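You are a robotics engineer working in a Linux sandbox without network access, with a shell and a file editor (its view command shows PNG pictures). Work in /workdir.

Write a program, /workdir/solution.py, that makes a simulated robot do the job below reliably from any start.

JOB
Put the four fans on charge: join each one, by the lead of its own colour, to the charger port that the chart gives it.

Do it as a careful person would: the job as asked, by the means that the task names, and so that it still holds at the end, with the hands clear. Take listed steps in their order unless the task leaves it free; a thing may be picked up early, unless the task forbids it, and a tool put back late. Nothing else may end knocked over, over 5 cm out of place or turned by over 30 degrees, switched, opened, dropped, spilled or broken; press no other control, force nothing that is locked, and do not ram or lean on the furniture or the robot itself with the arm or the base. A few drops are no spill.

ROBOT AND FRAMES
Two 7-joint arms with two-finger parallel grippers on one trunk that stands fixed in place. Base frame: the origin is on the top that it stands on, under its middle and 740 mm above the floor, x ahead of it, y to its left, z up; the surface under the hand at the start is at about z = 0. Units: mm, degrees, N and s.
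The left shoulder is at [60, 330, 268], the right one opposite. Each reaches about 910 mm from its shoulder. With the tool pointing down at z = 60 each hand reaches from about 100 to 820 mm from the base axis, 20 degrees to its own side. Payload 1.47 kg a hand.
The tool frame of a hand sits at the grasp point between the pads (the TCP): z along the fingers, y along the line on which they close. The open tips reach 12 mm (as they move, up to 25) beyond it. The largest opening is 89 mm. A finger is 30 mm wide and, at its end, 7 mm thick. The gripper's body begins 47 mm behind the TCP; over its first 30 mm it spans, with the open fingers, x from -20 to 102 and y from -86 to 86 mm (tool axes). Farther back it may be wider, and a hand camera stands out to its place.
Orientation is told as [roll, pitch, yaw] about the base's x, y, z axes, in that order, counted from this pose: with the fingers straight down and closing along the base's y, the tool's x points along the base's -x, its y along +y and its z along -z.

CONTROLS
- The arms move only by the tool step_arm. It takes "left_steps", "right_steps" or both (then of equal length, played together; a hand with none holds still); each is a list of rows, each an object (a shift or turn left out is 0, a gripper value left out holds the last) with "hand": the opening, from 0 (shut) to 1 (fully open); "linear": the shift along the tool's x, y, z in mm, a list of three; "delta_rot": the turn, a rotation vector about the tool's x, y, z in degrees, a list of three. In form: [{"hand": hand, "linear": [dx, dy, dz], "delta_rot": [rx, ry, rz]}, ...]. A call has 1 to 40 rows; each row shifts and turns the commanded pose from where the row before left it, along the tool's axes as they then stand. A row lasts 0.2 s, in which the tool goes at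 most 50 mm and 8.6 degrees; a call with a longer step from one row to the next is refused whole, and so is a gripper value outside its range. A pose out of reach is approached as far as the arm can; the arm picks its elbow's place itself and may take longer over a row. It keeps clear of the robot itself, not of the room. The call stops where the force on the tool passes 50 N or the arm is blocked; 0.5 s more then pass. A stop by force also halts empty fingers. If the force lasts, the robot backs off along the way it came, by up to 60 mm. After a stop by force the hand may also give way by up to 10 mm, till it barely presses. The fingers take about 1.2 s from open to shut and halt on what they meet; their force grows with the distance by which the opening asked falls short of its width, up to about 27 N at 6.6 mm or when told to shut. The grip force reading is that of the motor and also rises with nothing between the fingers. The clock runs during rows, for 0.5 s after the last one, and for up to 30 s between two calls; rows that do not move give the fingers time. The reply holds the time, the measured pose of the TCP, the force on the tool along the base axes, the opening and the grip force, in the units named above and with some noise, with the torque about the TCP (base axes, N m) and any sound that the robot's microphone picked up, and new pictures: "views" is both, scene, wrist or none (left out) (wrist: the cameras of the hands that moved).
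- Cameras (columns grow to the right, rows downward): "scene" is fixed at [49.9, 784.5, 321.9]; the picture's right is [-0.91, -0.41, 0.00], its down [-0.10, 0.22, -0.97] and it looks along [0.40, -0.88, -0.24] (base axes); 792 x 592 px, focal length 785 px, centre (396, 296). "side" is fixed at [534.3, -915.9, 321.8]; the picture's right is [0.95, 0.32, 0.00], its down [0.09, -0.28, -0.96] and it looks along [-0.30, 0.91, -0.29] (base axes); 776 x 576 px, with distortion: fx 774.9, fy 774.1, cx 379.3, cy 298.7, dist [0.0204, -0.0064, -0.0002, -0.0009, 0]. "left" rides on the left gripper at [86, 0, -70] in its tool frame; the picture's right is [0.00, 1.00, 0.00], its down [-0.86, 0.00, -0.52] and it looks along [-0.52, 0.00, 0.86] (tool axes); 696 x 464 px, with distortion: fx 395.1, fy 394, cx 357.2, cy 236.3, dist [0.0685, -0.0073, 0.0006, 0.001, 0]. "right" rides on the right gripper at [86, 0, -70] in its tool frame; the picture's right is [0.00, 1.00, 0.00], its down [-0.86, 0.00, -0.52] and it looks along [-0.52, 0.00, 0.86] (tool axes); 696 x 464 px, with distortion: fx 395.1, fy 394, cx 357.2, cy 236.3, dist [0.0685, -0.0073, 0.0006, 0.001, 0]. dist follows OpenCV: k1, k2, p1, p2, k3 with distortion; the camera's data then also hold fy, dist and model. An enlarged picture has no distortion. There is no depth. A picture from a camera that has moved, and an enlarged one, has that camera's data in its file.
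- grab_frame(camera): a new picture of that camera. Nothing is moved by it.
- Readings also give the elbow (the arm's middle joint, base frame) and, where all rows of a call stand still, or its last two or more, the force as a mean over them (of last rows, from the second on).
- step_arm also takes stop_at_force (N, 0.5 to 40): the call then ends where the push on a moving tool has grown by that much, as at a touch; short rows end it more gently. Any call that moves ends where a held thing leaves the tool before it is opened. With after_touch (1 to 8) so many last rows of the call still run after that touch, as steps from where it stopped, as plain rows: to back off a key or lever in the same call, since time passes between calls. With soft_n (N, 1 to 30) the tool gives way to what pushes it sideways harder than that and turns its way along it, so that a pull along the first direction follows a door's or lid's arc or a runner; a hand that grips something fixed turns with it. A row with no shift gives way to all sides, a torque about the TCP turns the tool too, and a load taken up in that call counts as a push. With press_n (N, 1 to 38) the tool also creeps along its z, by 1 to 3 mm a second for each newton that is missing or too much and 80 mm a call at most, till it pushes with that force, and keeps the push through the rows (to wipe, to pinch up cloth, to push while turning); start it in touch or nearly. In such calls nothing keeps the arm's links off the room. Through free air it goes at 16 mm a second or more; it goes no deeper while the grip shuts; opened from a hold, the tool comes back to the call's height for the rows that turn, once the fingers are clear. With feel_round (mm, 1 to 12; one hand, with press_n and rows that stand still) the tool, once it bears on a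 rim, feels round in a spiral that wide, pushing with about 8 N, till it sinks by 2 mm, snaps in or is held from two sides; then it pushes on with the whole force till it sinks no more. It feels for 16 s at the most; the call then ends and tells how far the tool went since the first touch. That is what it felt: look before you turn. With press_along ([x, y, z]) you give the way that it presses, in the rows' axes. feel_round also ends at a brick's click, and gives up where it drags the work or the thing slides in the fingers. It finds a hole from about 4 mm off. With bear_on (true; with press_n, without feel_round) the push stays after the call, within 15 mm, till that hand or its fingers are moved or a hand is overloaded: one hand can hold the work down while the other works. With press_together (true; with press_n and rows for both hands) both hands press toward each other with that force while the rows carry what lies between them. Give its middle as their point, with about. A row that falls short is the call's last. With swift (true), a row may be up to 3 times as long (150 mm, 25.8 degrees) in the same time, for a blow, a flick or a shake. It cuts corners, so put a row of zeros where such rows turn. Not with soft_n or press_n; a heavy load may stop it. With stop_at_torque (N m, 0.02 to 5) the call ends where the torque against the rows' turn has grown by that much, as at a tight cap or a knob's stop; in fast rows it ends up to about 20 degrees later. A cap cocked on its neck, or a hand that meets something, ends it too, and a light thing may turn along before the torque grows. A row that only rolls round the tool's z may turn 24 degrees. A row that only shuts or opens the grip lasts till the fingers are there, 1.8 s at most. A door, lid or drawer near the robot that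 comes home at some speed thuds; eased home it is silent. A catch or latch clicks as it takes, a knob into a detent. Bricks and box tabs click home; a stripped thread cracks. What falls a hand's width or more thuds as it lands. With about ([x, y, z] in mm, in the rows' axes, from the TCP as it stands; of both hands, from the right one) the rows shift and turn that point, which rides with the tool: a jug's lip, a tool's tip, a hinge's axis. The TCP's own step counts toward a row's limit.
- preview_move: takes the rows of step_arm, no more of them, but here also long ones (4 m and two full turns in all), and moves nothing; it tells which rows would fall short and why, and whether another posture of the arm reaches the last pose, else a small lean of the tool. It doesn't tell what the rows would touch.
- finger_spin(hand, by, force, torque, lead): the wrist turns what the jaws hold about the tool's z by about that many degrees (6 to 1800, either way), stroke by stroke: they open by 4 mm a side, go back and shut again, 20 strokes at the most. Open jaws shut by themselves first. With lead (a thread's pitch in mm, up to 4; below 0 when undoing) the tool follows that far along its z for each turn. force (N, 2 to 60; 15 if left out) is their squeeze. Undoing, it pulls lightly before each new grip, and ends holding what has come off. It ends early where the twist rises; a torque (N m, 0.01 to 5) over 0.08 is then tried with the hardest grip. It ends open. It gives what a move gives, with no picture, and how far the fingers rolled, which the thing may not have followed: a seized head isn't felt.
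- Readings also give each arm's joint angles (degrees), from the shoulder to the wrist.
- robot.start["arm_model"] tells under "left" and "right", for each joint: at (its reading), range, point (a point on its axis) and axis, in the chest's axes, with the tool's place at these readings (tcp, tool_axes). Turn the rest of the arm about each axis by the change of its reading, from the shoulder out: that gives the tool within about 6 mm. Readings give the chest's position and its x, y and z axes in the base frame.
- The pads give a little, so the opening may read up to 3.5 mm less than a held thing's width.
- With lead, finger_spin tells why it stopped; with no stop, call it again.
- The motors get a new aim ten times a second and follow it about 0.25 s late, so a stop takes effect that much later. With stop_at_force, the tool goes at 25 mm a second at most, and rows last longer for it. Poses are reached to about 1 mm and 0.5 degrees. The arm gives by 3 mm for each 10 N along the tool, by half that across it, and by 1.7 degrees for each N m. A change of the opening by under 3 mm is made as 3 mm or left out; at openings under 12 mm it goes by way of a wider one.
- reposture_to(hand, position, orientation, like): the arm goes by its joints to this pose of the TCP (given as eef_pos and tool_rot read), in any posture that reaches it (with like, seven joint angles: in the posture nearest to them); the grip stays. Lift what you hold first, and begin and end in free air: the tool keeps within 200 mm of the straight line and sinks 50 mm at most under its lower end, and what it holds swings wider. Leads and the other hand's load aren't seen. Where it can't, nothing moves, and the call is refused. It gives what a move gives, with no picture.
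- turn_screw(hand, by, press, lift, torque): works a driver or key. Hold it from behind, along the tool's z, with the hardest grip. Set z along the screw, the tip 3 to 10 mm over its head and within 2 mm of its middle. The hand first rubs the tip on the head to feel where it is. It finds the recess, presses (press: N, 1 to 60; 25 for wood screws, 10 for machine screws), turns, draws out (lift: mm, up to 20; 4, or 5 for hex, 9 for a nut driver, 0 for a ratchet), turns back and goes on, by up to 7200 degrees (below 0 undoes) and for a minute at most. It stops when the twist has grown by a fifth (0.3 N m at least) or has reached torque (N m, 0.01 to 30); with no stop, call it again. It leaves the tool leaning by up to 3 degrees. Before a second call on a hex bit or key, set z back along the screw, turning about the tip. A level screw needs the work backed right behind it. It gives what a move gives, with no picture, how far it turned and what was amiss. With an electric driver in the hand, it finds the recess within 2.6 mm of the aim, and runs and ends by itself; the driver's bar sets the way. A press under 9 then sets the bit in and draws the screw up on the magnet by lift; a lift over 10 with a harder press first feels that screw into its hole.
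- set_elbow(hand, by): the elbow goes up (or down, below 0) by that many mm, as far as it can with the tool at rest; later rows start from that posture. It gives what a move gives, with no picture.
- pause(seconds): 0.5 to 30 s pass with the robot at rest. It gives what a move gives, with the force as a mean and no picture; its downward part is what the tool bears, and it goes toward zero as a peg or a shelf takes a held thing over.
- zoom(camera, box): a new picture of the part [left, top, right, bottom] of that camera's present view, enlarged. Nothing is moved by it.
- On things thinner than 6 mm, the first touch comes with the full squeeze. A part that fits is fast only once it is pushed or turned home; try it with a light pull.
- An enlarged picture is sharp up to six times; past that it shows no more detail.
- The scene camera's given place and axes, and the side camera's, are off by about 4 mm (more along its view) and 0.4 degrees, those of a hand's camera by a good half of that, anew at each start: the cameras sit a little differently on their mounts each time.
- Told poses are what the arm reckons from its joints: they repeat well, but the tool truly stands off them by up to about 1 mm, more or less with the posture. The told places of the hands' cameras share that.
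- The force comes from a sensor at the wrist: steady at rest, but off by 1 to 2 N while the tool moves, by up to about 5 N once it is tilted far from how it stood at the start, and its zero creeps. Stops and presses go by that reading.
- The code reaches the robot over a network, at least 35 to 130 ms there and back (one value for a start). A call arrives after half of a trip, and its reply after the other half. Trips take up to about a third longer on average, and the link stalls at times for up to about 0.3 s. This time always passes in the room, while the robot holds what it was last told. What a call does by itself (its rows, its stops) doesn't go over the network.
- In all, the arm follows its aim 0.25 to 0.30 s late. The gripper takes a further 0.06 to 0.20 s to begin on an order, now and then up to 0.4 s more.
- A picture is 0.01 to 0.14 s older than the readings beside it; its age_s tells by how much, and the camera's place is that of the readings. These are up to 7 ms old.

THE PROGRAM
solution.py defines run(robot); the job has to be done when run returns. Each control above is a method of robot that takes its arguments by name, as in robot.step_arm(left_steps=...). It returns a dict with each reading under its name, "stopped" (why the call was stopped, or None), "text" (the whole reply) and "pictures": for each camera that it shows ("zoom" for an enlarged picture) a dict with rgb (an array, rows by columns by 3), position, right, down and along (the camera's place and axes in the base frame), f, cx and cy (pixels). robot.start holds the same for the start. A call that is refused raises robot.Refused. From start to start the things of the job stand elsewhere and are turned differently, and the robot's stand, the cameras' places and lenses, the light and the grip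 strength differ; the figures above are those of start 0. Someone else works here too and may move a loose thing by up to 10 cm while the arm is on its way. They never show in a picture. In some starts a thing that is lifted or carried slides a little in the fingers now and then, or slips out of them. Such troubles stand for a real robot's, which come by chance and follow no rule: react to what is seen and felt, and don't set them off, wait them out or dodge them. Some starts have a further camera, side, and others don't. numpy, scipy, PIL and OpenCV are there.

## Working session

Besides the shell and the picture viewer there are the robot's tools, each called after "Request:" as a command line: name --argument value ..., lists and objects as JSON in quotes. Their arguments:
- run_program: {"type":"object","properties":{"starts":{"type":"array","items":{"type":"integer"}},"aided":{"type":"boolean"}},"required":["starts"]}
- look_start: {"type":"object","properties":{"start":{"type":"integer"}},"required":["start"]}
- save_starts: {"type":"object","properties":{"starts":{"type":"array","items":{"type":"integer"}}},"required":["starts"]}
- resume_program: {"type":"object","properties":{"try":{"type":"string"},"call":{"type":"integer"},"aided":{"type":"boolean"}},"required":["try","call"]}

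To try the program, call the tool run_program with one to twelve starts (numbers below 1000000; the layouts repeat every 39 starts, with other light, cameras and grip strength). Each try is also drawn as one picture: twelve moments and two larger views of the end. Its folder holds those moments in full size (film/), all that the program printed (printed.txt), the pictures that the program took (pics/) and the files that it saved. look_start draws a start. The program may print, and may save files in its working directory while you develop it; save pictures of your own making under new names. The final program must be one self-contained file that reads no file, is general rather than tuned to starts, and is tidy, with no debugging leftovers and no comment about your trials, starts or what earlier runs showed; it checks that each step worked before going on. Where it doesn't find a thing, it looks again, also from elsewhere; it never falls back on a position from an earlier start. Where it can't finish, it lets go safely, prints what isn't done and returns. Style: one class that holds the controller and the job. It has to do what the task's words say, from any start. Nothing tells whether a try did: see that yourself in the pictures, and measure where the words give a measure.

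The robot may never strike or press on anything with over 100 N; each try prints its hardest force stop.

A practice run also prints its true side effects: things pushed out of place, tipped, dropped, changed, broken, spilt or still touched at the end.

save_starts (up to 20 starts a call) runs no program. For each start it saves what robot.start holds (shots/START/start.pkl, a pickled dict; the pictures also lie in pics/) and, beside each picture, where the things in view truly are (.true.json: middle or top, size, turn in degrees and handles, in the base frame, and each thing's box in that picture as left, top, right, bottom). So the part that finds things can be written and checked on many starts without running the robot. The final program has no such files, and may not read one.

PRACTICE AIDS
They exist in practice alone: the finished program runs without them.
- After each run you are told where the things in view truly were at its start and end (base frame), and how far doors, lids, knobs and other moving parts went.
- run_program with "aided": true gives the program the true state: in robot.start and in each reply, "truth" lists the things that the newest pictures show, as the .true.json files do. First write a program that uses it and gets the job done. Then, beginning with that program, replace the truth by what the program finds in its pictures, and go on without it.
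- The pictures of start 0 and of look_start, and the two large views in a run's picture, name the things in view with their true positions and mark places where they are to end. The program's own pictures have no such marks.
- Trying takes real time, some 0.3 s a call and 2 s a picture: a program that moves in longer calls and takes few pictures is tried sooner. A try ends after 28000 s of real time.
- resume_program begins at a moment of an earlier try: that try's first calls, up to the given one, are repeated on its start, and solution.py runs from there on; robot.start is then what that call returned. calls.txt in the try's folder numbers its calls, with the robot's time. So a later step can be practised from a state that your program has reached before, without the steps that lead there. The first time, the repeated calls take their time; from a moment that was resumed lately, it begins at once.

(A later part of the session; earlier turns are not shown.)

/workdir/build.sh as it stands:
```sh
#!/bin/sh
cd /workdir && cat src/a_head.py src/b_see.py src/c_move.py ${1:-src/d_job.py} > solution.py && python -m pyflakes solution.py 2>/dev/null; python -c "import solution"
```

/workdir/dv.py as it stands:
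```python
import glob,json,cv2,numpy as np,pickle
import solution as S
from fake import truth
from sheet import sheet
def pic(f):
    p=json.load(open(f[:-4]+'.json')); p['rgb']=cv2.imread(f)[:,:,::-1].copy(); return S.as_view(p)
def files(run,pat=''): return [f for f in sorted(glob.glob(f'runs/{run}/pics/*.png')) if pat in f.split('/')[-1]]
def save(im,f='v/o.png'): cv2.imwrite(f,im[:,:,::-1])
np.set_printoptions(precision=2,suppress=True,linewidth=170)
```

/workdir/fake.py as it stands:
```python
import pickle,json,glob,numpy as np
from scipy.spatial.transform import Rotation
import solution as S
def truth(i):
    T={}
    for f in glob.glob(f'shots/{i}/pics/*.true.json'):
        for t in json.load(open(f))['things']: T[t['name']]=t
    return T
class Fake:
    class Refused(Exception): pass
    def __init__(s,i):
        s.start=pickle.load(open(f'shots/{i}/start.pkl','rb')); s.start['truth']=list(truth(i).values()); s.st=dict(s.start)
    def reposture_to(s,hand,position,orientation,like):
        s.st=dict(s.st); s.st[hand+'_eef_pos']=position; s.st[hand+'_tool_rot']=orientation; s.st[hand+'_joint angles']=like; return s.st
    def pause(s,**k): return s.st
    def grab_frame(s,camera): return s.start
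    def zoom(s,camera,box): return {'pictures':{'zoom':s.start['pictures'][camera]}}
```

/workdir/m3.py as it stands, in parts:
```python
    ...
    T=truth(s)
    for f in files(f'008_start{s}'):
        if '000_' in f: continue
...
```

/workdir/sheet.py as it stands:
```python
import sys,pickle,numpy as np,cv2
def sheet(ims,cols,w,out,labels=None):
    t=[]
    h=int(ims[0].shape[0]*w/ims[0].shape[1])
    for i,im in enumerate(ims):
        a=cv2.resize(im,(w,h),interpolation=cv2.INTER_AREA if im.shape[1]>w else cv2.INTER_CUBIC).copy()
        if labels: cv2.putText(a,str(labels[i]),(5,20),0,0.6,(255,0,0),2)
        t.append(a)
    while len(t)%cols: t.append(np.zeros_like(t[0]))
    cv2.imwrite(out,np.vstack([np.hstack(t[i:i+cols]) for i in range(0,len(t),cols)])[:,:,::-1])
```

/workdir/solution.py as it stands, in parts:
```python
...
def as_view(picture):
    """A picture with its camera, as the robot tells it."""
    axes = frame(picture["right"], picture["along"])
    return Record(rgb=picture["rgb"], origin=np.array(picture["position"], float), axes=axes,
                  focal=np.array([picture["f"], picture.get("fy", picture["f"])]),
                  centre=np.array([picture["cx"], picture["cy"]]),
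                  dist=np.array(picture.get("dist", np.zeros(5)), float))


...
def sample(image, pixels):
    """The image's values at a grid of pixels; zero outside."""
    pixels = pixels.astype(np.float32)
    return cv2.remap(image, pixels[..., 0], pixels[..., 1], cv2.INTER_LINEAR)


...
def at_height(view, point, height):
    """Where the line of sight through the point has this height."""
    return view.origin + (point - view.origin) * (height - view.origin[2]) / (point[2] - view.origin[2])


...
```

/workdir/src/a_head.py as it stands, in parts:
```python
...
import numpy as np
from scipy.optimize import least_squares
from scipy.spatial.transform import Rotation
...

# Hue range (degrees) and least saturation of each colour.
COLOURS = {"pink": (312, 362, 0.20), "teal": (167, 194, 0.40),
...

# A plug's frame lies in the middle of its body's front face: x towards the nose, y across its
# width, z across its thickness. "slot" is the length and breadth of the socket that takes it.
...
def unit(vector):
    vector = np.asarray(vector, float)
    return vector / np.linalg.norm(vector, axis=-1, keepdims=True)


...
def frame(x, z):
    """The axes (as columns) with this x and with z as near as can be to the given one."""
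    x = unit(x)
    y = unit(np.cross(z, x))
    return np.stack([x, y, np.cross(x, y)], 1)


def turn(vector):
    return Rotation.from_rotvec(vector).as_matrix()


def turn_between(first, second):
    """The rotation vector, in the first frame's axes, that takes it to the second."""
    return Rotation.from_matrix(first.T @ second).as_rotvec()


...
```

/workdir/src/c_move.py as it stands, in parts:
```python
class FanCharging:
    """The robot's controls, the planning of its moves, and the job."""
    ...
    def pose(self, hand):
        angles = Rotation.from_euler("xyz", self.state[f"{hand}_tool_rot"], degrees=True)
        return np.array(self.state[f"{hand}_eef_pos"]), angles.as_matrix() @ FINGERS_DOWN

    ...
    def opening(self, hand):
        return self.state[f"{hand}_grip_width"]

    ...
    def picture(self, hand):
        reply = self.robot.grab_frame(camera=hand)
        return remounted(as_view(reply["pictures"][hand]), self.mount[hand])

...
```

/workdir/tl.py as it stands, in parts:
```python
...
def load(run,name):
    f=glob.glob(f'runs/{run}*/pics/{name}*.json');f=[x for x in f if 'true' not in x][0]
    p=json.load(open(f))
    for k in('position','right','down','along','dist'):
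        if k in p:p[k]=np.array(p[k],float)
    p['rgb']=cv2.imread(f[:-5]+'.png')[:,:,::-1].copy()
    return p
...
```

View /workdir/v/o.png

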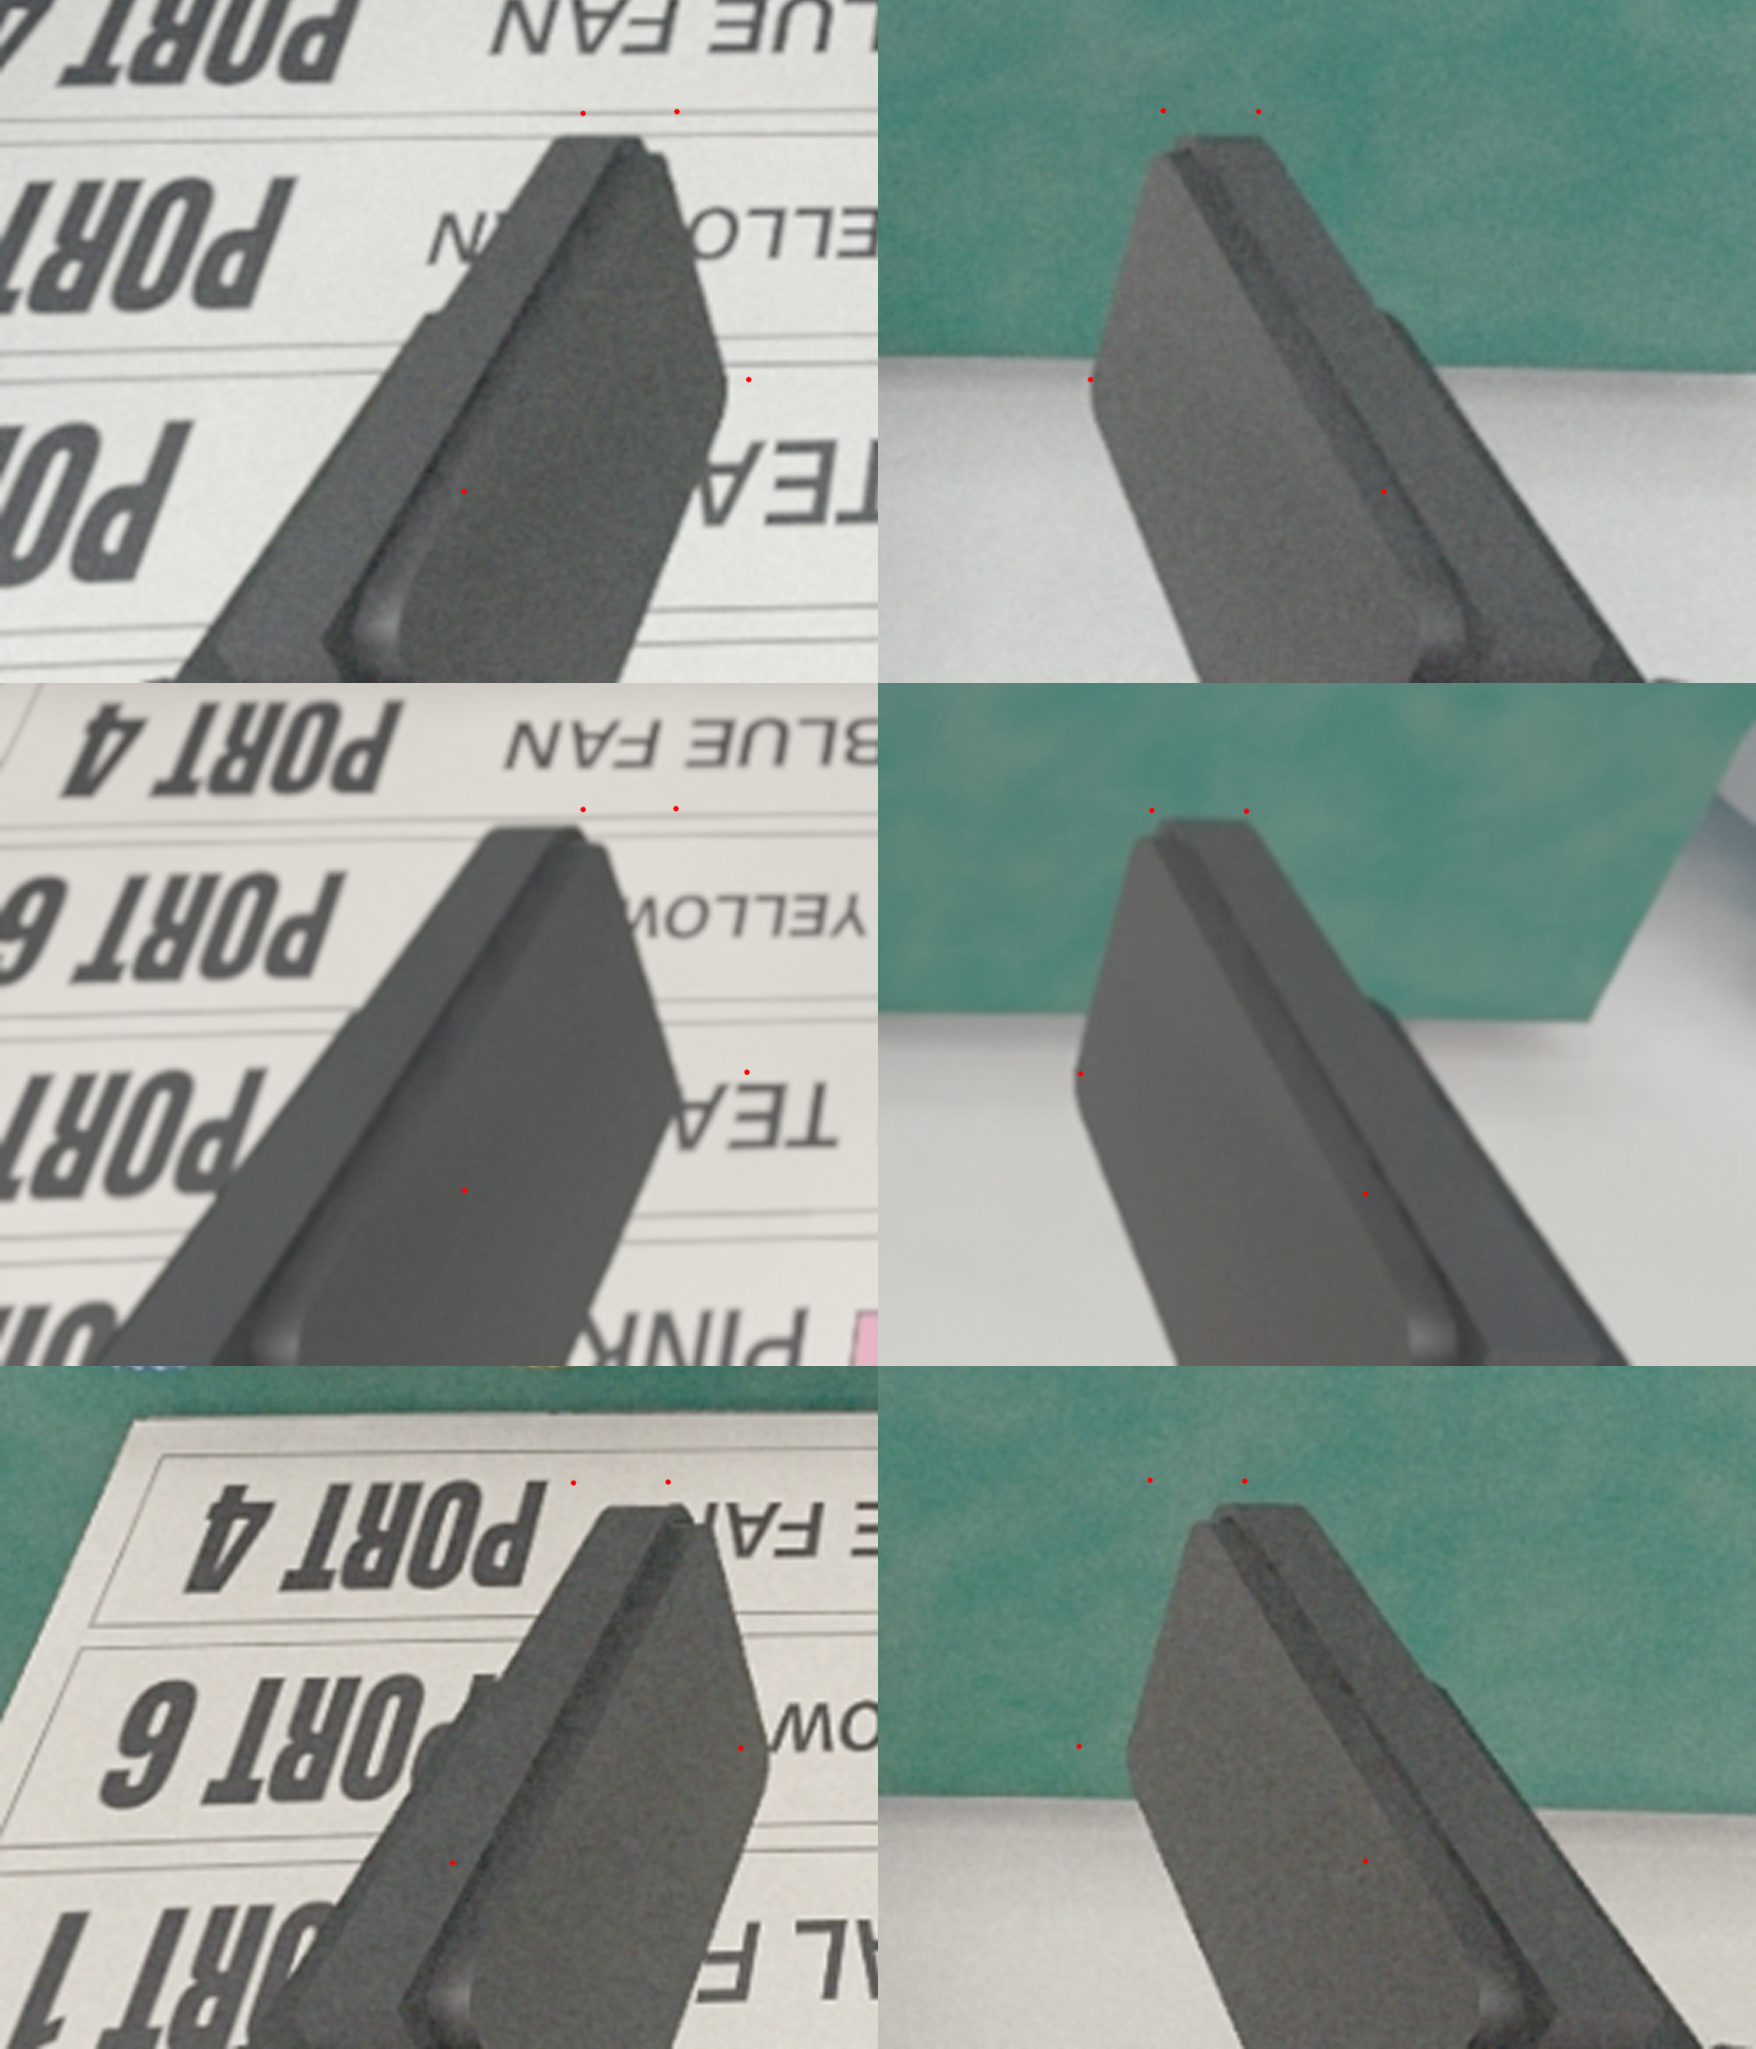

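```bash
cd /workdir && head -c 1500 runs/008_start0/calls.txt; python - <<'E'
import pickle
s=pickle.load(open('shots/0/start.pkl','rb'))
print({k:v for k,v in s.items() if k not in('pictures','arm_model','text')})
print({k:v for k,v in s['pictures']['left'].items() if k!='rgb'})
E
head -c 2500 runs/007_start0/printed.txt
```

```text
1 1.6 s reposture_to
2 2.5 s reposture_to
3 3.5 s pause
4 3.6 s grab_frame
5 5.3 s reposture_to
6 6.4 s pause
7 6.4 s grab_frame
8 8.1 s reposture_to
9 9.3 s reposture_to
10 10.3 s pause
11 10.4 s grab_frame
12 11.7 s reposture_to
13 13.0 s reposture_to
14 14.1 s pause
15 14.2 s grab_frame
16 15.8 s reposture_to
17 16.9 s reposture_to
18 17.9 s pause
19 18.0 s grab_frame
20 24.5 s reposture_to
21 25.6 s pause
22 25.6 s grab_frame
23 28.6 s reposture_to
24 29.6 s pause
25 29.7 s grab_frame
26 33.1 s reposture_to
27 35.0 s reposture_to
28 36.1 s pause
29 36.1 s grab_frame
30 36.2 s zoom
31 38.1 s reposture_to
32 39.2 s pause
33 39.2 s grab_frame
34 39.3 s zoom
35 41.5 s reposture_to
36 42.8 s reposture_to
37 43.8 s pause
38 43.9 s grab_frame
39 45.9 s reposture_to
40 47.8 s reposture_to
41 48.9 s pause
42 48.9 s grab_frame
43 56.3 s reposture_to
44 57.3 s pause
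45 57.4 s grab_frame
46 60.4 s reposture_to
47 61.4 s pause
48 61.5 s grab_frame
49 63.6 s reposture_to
50 65.2 s reposture_to
51 66.4 s reposture_to
52 67.4 s pause
53 67.5 s grab_frame
54 67.6 s zoom
55 69.7 s reposture_to
56 70.5 s reposture_to
57 71.6 s pause
58 71.6 s grab_frame
59 71.7 s zoom
60 73.5 s reposture_to
61 75.0 s reposture_to
62 76.1 s pause
63 76.1 s grab_frame
{'stopped': None, 'time': 0.0, 'left_eef_pos': [437.4, 150.0, 290.1], 'left_tool_rot': [0.0, 0.0, 0.0], 'left_force': [0.0, 0.0, 0.0], 'left_wrist_torque': [0.0, 0.0, 0.0], 'left_grip_width': 88.8, 'left_finger_force': 0.0, 'left_joint angles': [40.1, -12.0, -13.3, 119.0, -2.9, 72.7, -152.1], 'left_elbow': [60.1, 346.0, 564.8], 'right_eef_pos': [412.9, -208.8, 266.3], 'right_tool_rot': [0.0, -0.1, 0.0], 'right_force': [0.0, 0.0, 0.0], 'right_wrist_torque': [0.0, 0.0, 0.0], 'right_grip_width': 88.8, 'right_finger_force': 0.1, 'right_joint angles': [79.1, -33.4, -49.2, 129.4, -25.6, 75.4, -138.1], 'right_elbow': [74.1, -467.9, 530.9], 'chest position': [-0.0, -0.1, 268.1], 'chest axes': [[1.0, -0.0002, 0.0], [0.0002, 1.0, 0.0], [0.0, 0.0, 1.0]]}
{'position': array([352.8, 149.6, 360.6]), 'right': array([ 0.0019,  1.    , -0.    ]), 'down': array([ 0.8567, -0.0016,  0.5158]), 'along': array([ 0.5158, -0.001 , -0.8567]), 'f': 395.1, 'cx': 357.2, 'cy': 236.3, 'fy': 394.0, 'dist': array([ 0.0685, -0.0073,  0.0006,  0.001 ,  0.    ]), 'model': 'radial', 'age_s': 0.027}
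move right [ 295.7 -140.   135.4] err [-0.2 -0.3 -0.4] 0.26 None [-0.3, 0.5, -0.1] [125.7, -29.3, -94.5, 131.1, -6.6, 79.0, 42.3]
move right [ 295.7 -140.   105.4] err [0.1 0.1 0.4] 0.27 None [-0.2, 0.3, -0.4] [131.2, -31.2, -101.1, 132.3, -9.1, 74.8, 42.4]
move right [ 295.7 -140.    72.4] err [ 0.1 -0.3 -0.8] 0.31 None [-0.3, 0.0, -0.6] [136.2, -34.2, -107.7, 133.7, -12.6, 69.6, 43.1]
move right [ 295.7 -140.    67.4] err [0.4 0.5 1.2] 0.46 None [-0.2, 0.3, 2.5] [137.1, -35.1, -108.7, 133.2, -12.8, 69.8, 43.1]
   27.0 [296.1, -139.5, 68.6] [-0.2, 0.3, 2.5] None []
move right [ 295.7 -140.    54.4] err [0.4 0.3 5.9] 0.85 None [-2.7, -3.3, 23.2] [139.0, -36.5, -110.9, 132.7, -14.0, 69.4, 43.5]
   30.6 [296.1, -139.7, 60.3] [-2.7, -3.3, 23.2] None ['heard: snap']
   31.8 [296.1, -139.7, 60.3] [-2.5, -3.3, 23.1] None []
grip right 0.27 24.0 0.1 [-0.2, 0.2, -0.2] None
move right [ 320.3 -140.   192. ] err [-2.9  0.  -6.9] 1.33 None [-0.5, 0.0, 0.2] [121.4, -26.8, -89.0, 124.4, -4.2, 86.4, 41.3]
```

```bash
cd /workdir && python - <<'E'
import re
s=open('src/a_head.py').read()
a=s.index('# Hue range');b=s.index("# A plug's frame")
s=s[:a]+'''# For each colour: its range of hue (degrees), its least saturation, and the weights of red, green
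# and blue that make it stand out from the bench and from grey things.
COLOURS = {"pink": Record(hue=(310, 365), saturation=0.17, weights=(1.0, -1.0, 0.0)),
           "teal": Record(hue=(171, 196), saturation=0.33, weights=(-1.0, 0.0, 1.0)),
           "yellow": Record(hue=(34, 68), saturation=0.33, weights=(0.5, 0.5, -1.0)),
           "blue": Record(hue=(204, 235), saturation=0.28, weights=(0.0, -1.0, 1.0))}
BENCH_HUE = (140, 170)

'''+s[b:]
s=s.replace("from scipy.optimize","from scipy.ndimage import gaussian_filter1d\nfrom scipy.optimize")
open('src/a_head.py','w').write(s)
E
cat > src/b_see.py <<'E'


# ---------------------------------------------------------------------------------------------
# Pictures

def as_view(picture):
    """A picture with its camera, as the robot tells it."""
    axes = frame(picture["right"], picture["along"])
    return Record(rgb=picture["rgb"].astype(np.float32) / 255, axes=axes,
                  origin=np.array(picture["position"], float),
                  focal=np.array([picture["f"], picture.get("fy", picture["f"])]),
                  centre=np.array([picture["cx"], picture["cy"]]),
                  dist=np.array(picture.get("dist", np.zeros(5)), float))


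def changed(record, **fields):
    return Record(**{**vars(record), **fields})


def project(view, points):
    local = (points - view.origin) @ view.axes
    depth = np.maximum(local[..., 2], 1.0)
    x, y = np.clip(local[..., 0] / depth, -1.8, 1.8), np.clip(local[..., 1] / depth, -1.8, 1.8)
    k1, k2, p1, p2, k3 = view.dist
    square = x * x + y * y
    gain = 1 + square * (k1 + square * (k2 + square * k3))
    bent = np.stack([x * gain + 2 * p1 * x * y + p2 * (square + 2 * x * x),
                     y * gain + p1 * (square + 2 * y * y) + 2 * p2 * x * y], -1)
    return bent * view.focal + view.centre


def in_picture(view, pixels, border=0.0):
    size = np.array(view.rgb.shape[1::-1]) - 1
    return ((pixels >= border) & (pixels <= size - border)).all(-1)


def pixel_size(view, point):
    """How many mm a pixel covers at the point."""
    return max((point - view.origin) @ view.axes[:, 2], 1.0) / view.focal[0]


def sample(image, pixels):
    """The image's values at a grid of pixels; zero outside."""
    pixels = pixels.astype(np.float32)
    return cv2.remap(image, pixels[..., 0], pixels[..., 1], cv2.INTER_LINEAR)


def grid(half, step):
    """The x of a grid's columns and the y of its rows, each as a grid."""
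    return np.meshgrid(*(np.arange(-round(h / step), round(h / step) + 1) * step for h in half))


def rectify(view, middle, axes, half, step):
    """The view laid flat on a plane, and its points: columns run along the axes' x, rows along y."""
    xs, ys = grid(half, step)
    points = middle + xs[..., None] * axes[:, 0] + ys[..., None] * axes[:, 1]
    blur = max(0.5 * step / pixel_size(view, middle), 0.3)
    return sample(cv2.GaussianBlur(view.rgb, (0, 0), blur), project(view, points)), points


def at_height(view, point, height):
    """Where the line of sight through the point has this height."""
    return view.origin + (point - view.origin) * (height - view.origin[2]) / (point[2] - view.origin[2])


def white_balance(images):
    """The gains that make the bright, nearly grey parts of the images grey."""
    pixels = np.concatenate([image.reshape(-1, 3) for image in images])
    top = pixels.max(1)
    grey = pixels[(top > 0.4) & (top < 0.97) & (pixels.min(1) > 0.8 * top)]
    return np.median(grey[:, 1:2] / grey, axis=0) if len(grey) > 500 else np.ones(3, np.float32)


def tint(rgb, colour):
    """How far each pixel leans to the colour; it is linear, so blurred edges keep their place."""
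    return rgb @ np.float32(COLOURS[colour].weights)


def colour_mask(rgb, colour):
    hue, saturation, value = cv2.split(cv2.cvtColor(rgb, cv2.COLOR_RGB2HSV))
    low, high = COLOURS[colour].hue
    mask = ((hue - low) % 360 < high - low) & (saturation > COLOURS[colour].saturation) & (value > 0.15)
    bench = (hue > BENCH_HUE[0]) & (hue < BENCH_HUE[1]) & (saturation > 0.25) & (value > 0.15)
    if colour == "teal" and bench.mean() > 0.02:
        mask &= value > 1.3 * np.median(value[bench])
    return mask


def white_mask(rgb):
    top = rgb.max(-1)
    grey = (rgb.min(-1) > 0.8 * top) & (top > 0.25)
    return grey & (top > 0.6 * np.percentile(top[grey], 90)) if grey.any() else grey


def disc(radius):
    size = 2 * int(round(radius)) + 1
    return cv2.getStructuringElement(cv2.MORPH_ELLIPSE, (size, size))


def match_shape(mask, points, covers, reach, margin, headings):
    """The best place and heading of a flat shape on a rectified mask, and a score of at most 1.

    covers(x, y) tells the shape's footprint, which lies within the reach; around it, a band as
    wide as the margin has to be bare.
    """
    step = np.linalg.norm(points[0, 1] - points[0, 0])
    xs, ys = grid((reach + margin,) * 2, step)
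    best = Record(score=-np.inf)
    for heading in headings:
        cos, sin = np.cos(heading), np.sin(heading)
        inside = covers(xs * cos + ys * sin, ys * cos - xs * sin)
        band = cv2.dilate(inside.astype(np.uint8), disc(margin / step)).astype(bool) & ~inside
        weights = (inside / inside.sum() - band / band.sum()).astype(np.float32)
        scores = cv2.filter2D(mask.astype(np.float32), -1, weights, borderType=cv2.BORDER_CONSTANT)
        at = np.unravel_index(scores.argmax(), scores.shape)
        if scores[at] > best.score:
            best = Record(score=float(scores[at]), place=points[at], heading=heading)
    return best


def edge_offsets(signal, pixels, normals, reach):
    """How far along its normal from each pixel the signal falls most steeply, and how steeply."""
    steps = np.arange(-np.ceil(reach) - 2, np.ceil(reach) + 2.1, 0.5)
    profiles = sample(signal, pixels[:, None] + steps[:, None] * normals[:, None])
    fall = -gaussian_filter1d(profiles, 2.0, axis=1, order=1, mode="nearest")
    at = fall[:, 4:-4].argmax(1) + 4
    before, peak, after = (fall[np.arange(len(at)), at + i] for i in (-1, 0, 1))
    bend = np.minimum(before - 2 * peak + after, -1e-9)
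    return steps[at] + 0.5 * np.clip(0.5 * (before - after) / bend, -0.5, 0.5), peak


def fit_outline(view, signal, outline, place, axes, spread, reaches):
    """Moves a rigid model until its outline lies where the signal falls, and tells its new pose.

    outline(eye) gives points of the outline as seen from the eye, each with a second point just
    beside it that has the model to its right; all in the model's frame. spread is how far the
    model may be off (three shifts, three turns) and the reaches (mm) narrow the search in turn.
    "support" is the share of the outline that has found an edge.
    """
    def pixels_of(local, change):
        return project(view, place + (change[:3] + local @ turn(change[3:]).T) @ axes.T)

    signal = cv2.GaussianBlur(signal, (0, 0), 0.7)
    spread, change = np.array(spread, float), np.zeros(6)
    for reach in reaches:
        local, beside = outline(((view.origin - place) @ axes - change[:3]) @ turn(change[3:]))
        size = pixel_size(view, place + local.mean(0) @ axes.T)
        pixels = pixels_of(local, change)
        normals = unit(pixels_of(beside, change) - pixels) @ [[0, -1], [1, 0]]
        offsets, strength = edge_offsets(signal, pixels, normals, max(reach / size, 1.5))
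        seen = in_picture(view, pixels, 3) & (strength > max(0.2 * np.percentile(strength, 75), 0.002))
        targets, slack = pixels + offsets[:, None] * normals, max(reach / size / 4, 0.4)

        def errors(scaled):
            misses = ((pixels_of(local, scaled * spread) - targets) * normals).sum(1) / slack
            return np.concatenate([seen * np.sign(misses) * np.sqrt(np.log1p(misses ** 2)), scaled])

        solved = least_squares(errors, change / spread, method="lm")
        change = solved.x * spread
    support = (seen & (np.abs(solved.fun[:-6]) < 1.2)).mean()
    return Record(place=place + axes @ change[:3], axes=axes @ turn(change[3:]), support=support)


def along_segments(starts, ends, spacing):
    """Points along the segments, and for each a point a little farther on."""
    points, beside = [], []
    for start, end in zip(starts, ends):
        count = max(int(np.linalg.norm(end - start) / spacing), 1)
        points.append(start + (np.arange(count)[:, None] + 0.5) / count * (end - start))
        beside.append(points[-1] + 0.2 * unit(end - start))
    return np.vstack(points), np.vstack(beside)
E
./build.sh exp1.py
cat > m5.py <<'E'
# ortho views of fingers on planes, to read off model coordinates
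from dv import *
from fake import Fake
ims=[]
acc=[]
for s in range(29):
  j=S.FanCharging(Fake(s))
  for h in S.HANDS: acc.append(j.lens[h].rgb.max(-1))
m=np.mean([a<0.27 for a in acc],0)
L=S.changed(j.lens['right'],origin=np.array([86.,0,-70]),rgb=np.dstack([m]*3).astype(np.float32))
k=4; im=cv2.resize((np.dstack([m]*3)*255).astype(np.uint8),None,fx=k,fy=k,interpolation=cv2.INTER_CUBIC)
im[np.abs(im[...,0].astype(int)-128)<8]=(0,200,0)
SEG=[[(15,46.5,11.3),(15,52,11.3)],[(15,52.5,10),(15,52.5,-2)],[(12,57,-8),(12,57,-22)],[(13,45,10.5),(-12,45,10.5)],[(-14,45,8),(-14,45,-10)]]
for sy in (-1,1):
  for a,b in SEG:
    u=[tuple(int(round(x)) for x in (S.project(L,np.array(P)*[1,sy,1])+0.5)*k-0.5) for P in (a,b)]
    cv2.line(im,u[0],u[1],(255,0,0),2)
H,W=im.shape[:2]
save(np.hstack([im[int(H*.58):, :int(W*.36)], im[int(H*.58):, -int(W*.36):]]))
E
python m5.py
```

```text
(no output)
```

View /workdir/v/o.png

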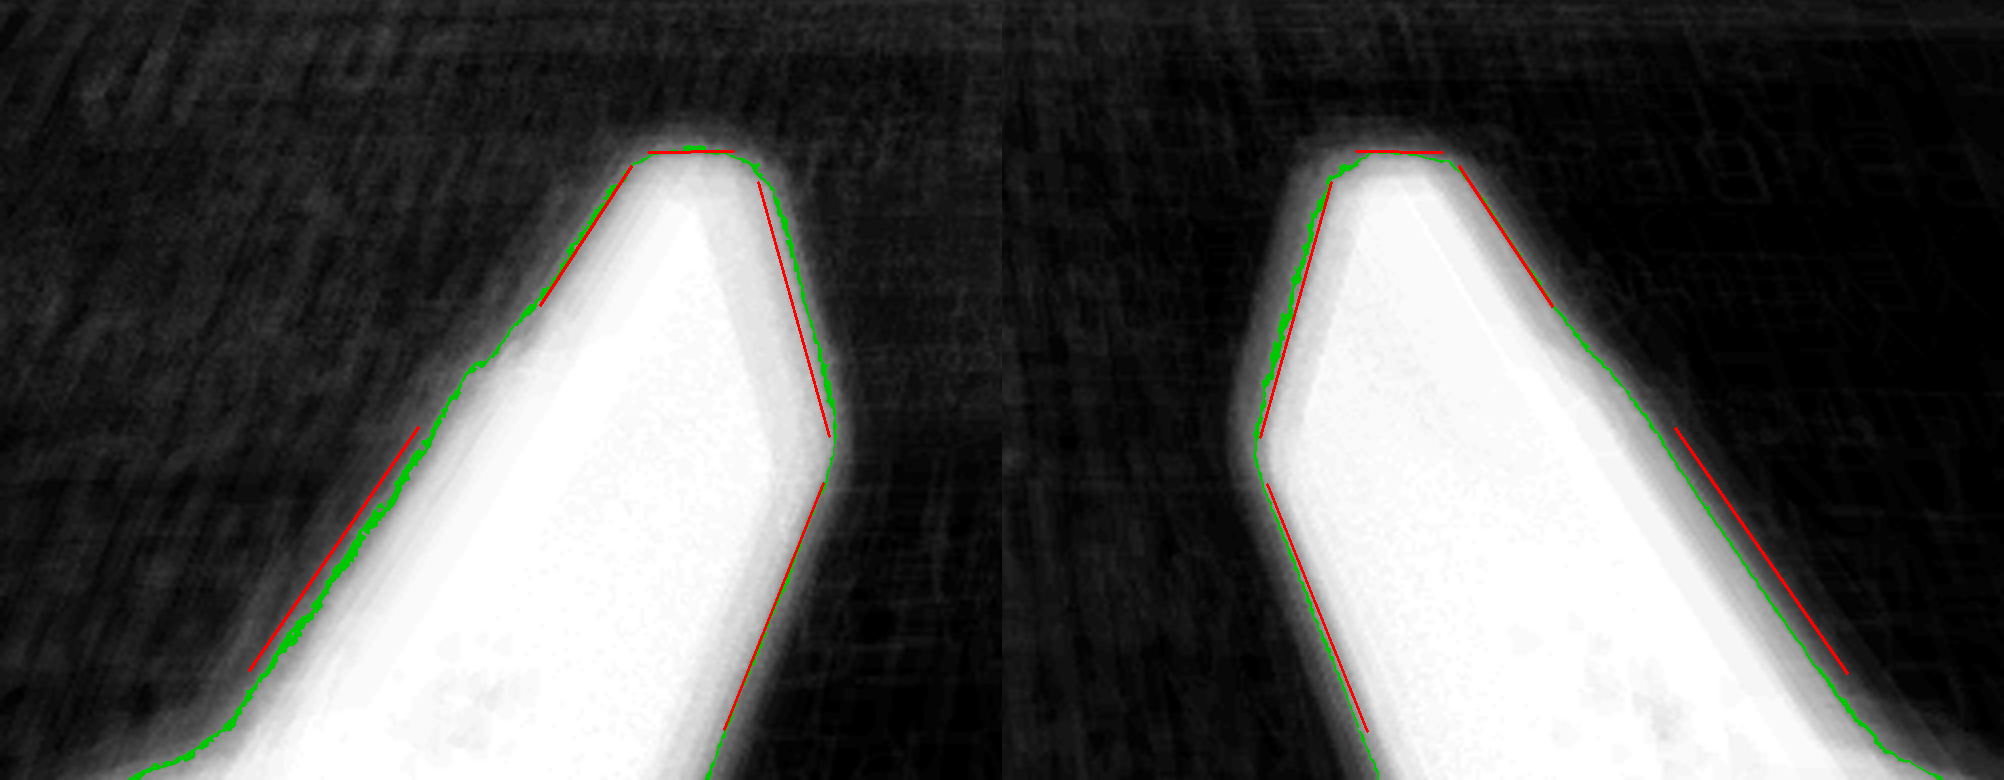

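```bash
cd /workdir && cat > m6.py <<'E'
from dv import *
from fake import Fake
from scipy.optimize import least_squares
import time
views=[]
for s in range(29):
  j=S.FanCharging(Fake(s))
  for h in S.HANDS:
    L=j.lens[h]; ims=[L.rgb]+[pic(f).rgb for f in files(f'008_start{s}',h)[1:2]]
    views.append((s,h,S.changed(L,rgb=np.max(ims,0)),j.opening(h)))
A=np.mean([v.axes for _,_,v,_ in views],0); print(A*100, np.mean([v.origin for _,h,v,_ in views if h=='left'],0),np.mean([v.origin for _,h,v,_ in views if h=='right'],0))
a=np.arctan2(-A[0,2],A[2,2]); print(np.degrees(a))
A=S.frame([0,1,0],[-np.sin(a),0,np.cos(a)]); O=np.array([86.,0,-70])
def segs(p):
    zt,yo,yt,zp,xf,yp,d1,d2=p
    return np.array([[(xf,yp,-10),(xf,yp,8)],[(-11,yp,zp),(12,yp,zp)],[(15,47.5,zt),(15,51.5,zt)],[(15,yo,10),(15,yo+d1,-1)],[(12,yt,-8),(12,yt+d2,-22)]],float)
def model(p):
    s=segs(p); s=np.concatenate([s,s[:,::-1]*[1,-1,1]]); s=(s-O)@A
    return S.along_segments(s[:,0],s[:,1],1.0)
p=np.array([11.3,52.5,56,10.5,-14,45,0,0.])
for it in range(3):
    M=model(p); obs=[];C=[]
    for s,h,v,o in views:
        v=S.changed(v,origin=O,axes=A); sig=-np.minimum(v.rgb.max(-1),0.5)
        r=S.fit_outline(v,sig,lambda e:M,O,A,[3,3,3,.005,.005,.005],[6,3,1,0.5])
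        c=np.r_[(r.place-O)@A,S.turn_between(A,r.axes)]
        px=S.project(v,r.place+M[0]@r.axes.T); n=S.unit(S.project(v,r.place+M[1]@r.axes.T)-px)@[[0,-1],[1,0]]
        off,st=S.edge_offsets(cv2.GaussianBlur(sig,(0,0),0.7),px,n,2)
        if r.support>0.7: obs.append((v,px+off[:,None]*n,n,st>0.3*np.median(st))); C.append(c)
        if it==2 and (r.support<0.85 or s<3): print(s,h,c[:3],np.degrees(c[3:]),round(r.support,2))
    C=np.array(C); print(len(C),'mean',C.mean(0)[:3],np.degrees(C.mean(0)[3:]),'sd',C.std(0)[:3],np.degrees(C.std(0)[3:]))
    sp=np.array([2,2,2,.004,.004,.004])
    def res(x):
        m=model(x[:8])[0]; out=[]
        for (v,t,n,ok),c in zip(obs,x[8:].reshape(-1,6)):
            e=((S.project(v,O+(c[:3]+m@S.turn(c[3:]).T)@A.T)-t)*n).sum(1)/0.3*ok
            out+=[0.4*np.sign(e)*np.sqrt(np.log1p(e*e)),c/sp]
        return np.concatenate(out)
    from scipy.sparse import lil_matrix
    N=len(M[0])+6; J=lil_matrix((N*len(obs),8+6*len(obs))); J[:,:8]=1
    for k in range(len(obs)): J[k*N:(k+1)*N,8+6*k:14+6*k]=1
    r=least_squares(res,np.r_[p,C.ravel()],jac_sparsity=J,x_scale=np.r_[np.ones(8),np.tile(sp,len(obs))],max_nfev=40,tr_options=dict(atol=1e-10,btol=1e-10))
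    p=r.x[:8]; print(p, np.sqrt(np.mean(r.fun**2))*0.3/0.4)
E
time python m6.py
```

```text
[[ -0.01 -85.59 -51.72]
 [100.    -0.01   0.01]
 [ -0.02 -51.72  85.59]] [ 85.51  -0.02 -70.48] [ 85.79   0.   -70.18]
31.145562181102964
43 mean [ 0.1  -0.71  1.25] [-0.22 -0.06  0.03] sd [1.47 1.18 2.85] [0.2  0.22 0.17]Traceback (most recent call last):
  File "/workdir/m6.py", line 42, in <module>
    r=least_squares(res,np.r_[p,C.ravel()],jac_sparsity=J,x_scale=np.r_[np.ones(8),np.tile(sp,len(obs))],max_nfev=40,tr_options=dict(atol=1e-10,btol=1e-10))
    return func(*args, **kwargs)
    result = trf(vector_fun.fun, vector_fun.jac, x0, f0, J0, lb, ub, ftol, xtol,
                 gtol, max_nfev, x_scale, loss_function, tr_solver,
                 tr_options.copy(), verbose, callback=callback_wrapped)
    return trf_no_bounds(
        fun, jac, x0, f0, J0, ftol, xtol, gtol, max_nfev, x_scale,
        loss_function, tr_solver, tr_options, verbose, callback=callback)
    f_new = fun(x_new)
    self._update_fun()
    ~~~~~~~~~~~~~~~~^^
    self.f = self.fun_wrapped(xp_copy(self.x))
             ~~~~~~~~~~~~~~~~^^^^^^^^^^^^^^^^^
    return np.atleast_1d(self.fun(x))
                         ~~~~~~~~^^^
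    return self.f(x, *self.args, **self.kwargs)
           ~~~~~~^^^^^^^^^^^^^^^^^^^^^^^^^^^^^^
  File "/workdir/m6.py", line 36, in res
    e=((S.project(v,O+(c[:3]+m@S.turn(c[3:]).T)@A.T)-t)*n).sum(1)/0.3*ok
        ~~~~~~~~~~~~~~~~~~~~~~~~~~~~~~~~~~~~~~~~~~~~^~
ValueError: operands could not be broadcast together with shapes (138,2) (136,2) 

real	0m9.320s
user	0m9.027s
sys	0m0.460s
```

```bash
cd /workdir && python - <<'E'
s=open('m6.py').read()
s=s.replace("    return S.along_segments(s[:,0],s[:,1],1.0)","    n=[18,23,8,11,14]*2; P=np.vstack([a+(np.arange(k)[:,None]+.5)/k*(b-a) for (a,b),k in zip(s,n)]); Q=P+np.vstack([np.tile(0.2*S.unit(b-a),(k,1)) for (a,b),k in zip(s,n)]); return P,Q")
s=s.replace("r.support>0.7:","r.support>(0.5 if it==0 else 0.75):")
open('m6.py','w').write(s)
E
time python m6.py
```

```text
[[ -0.01 -85.59 -51.72]
 [100.    -0.01   0.01]
 [ -0.02 -51.72  85.59]] [ 85.51  -0.02 -70.48] [ 85.79   0.   -70.18]
31.145562181102964
58 mean [ 0.19 -0.91  1.47] [-0.39 -0.04  0.02] sd [1.4  1.24 2.59] [0.27 0.23 0.15]
[ 11.44  52.55  55.7   11.2  -14.19  44.71   0.04   0.02] 0.24093304445965724
58 mean [ 0.15 -0.09 -0.07] [-0.01 -0.03  0.01] sd [1.28 1.08 2.73] [0.29 0.25 0.15]
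[ 11.31  52.58  55.65  11.01 -14.1   44.64  -0.03   0.02] 0.24497947786478863
0 left [0.34 0.05 0.15] [-0.04 -0.3  -0.02] 0.98
0 right [-1.75 -0.93  6.39] [-0.29  0.05  0.24] 0.93
1 left [ 1.46 -0.98  1.52] [-0.51 -0.06  0.02] 0.96
1 right [-0.65  0.65  2.76] [0.41 0.29 0.18] 0.9
2 left [1.78 1.61 0.49] [ 0.2  -0.2  -0.33] 0.91
2 right [-0.39 -0.81 -0.96] [0.21 0.05 0.05] 0.93
12 right [-0.72  0.52 -2.6 ] [-0.18  0.19  0.1 ] 0.82
58 mean [ 0.15 -0.24 -0.01] [-0.05 -0.02  0.01] sd [1.28 1.08 2.73] [0.29 0.25 0.15]
[ 11.31  52.58  55.66  11.02 -14.11  44.64  -0.02   0.02] 0.24544114160050315
real	0m58.963s
user	0m58.616s
sys	0m0.316s
```

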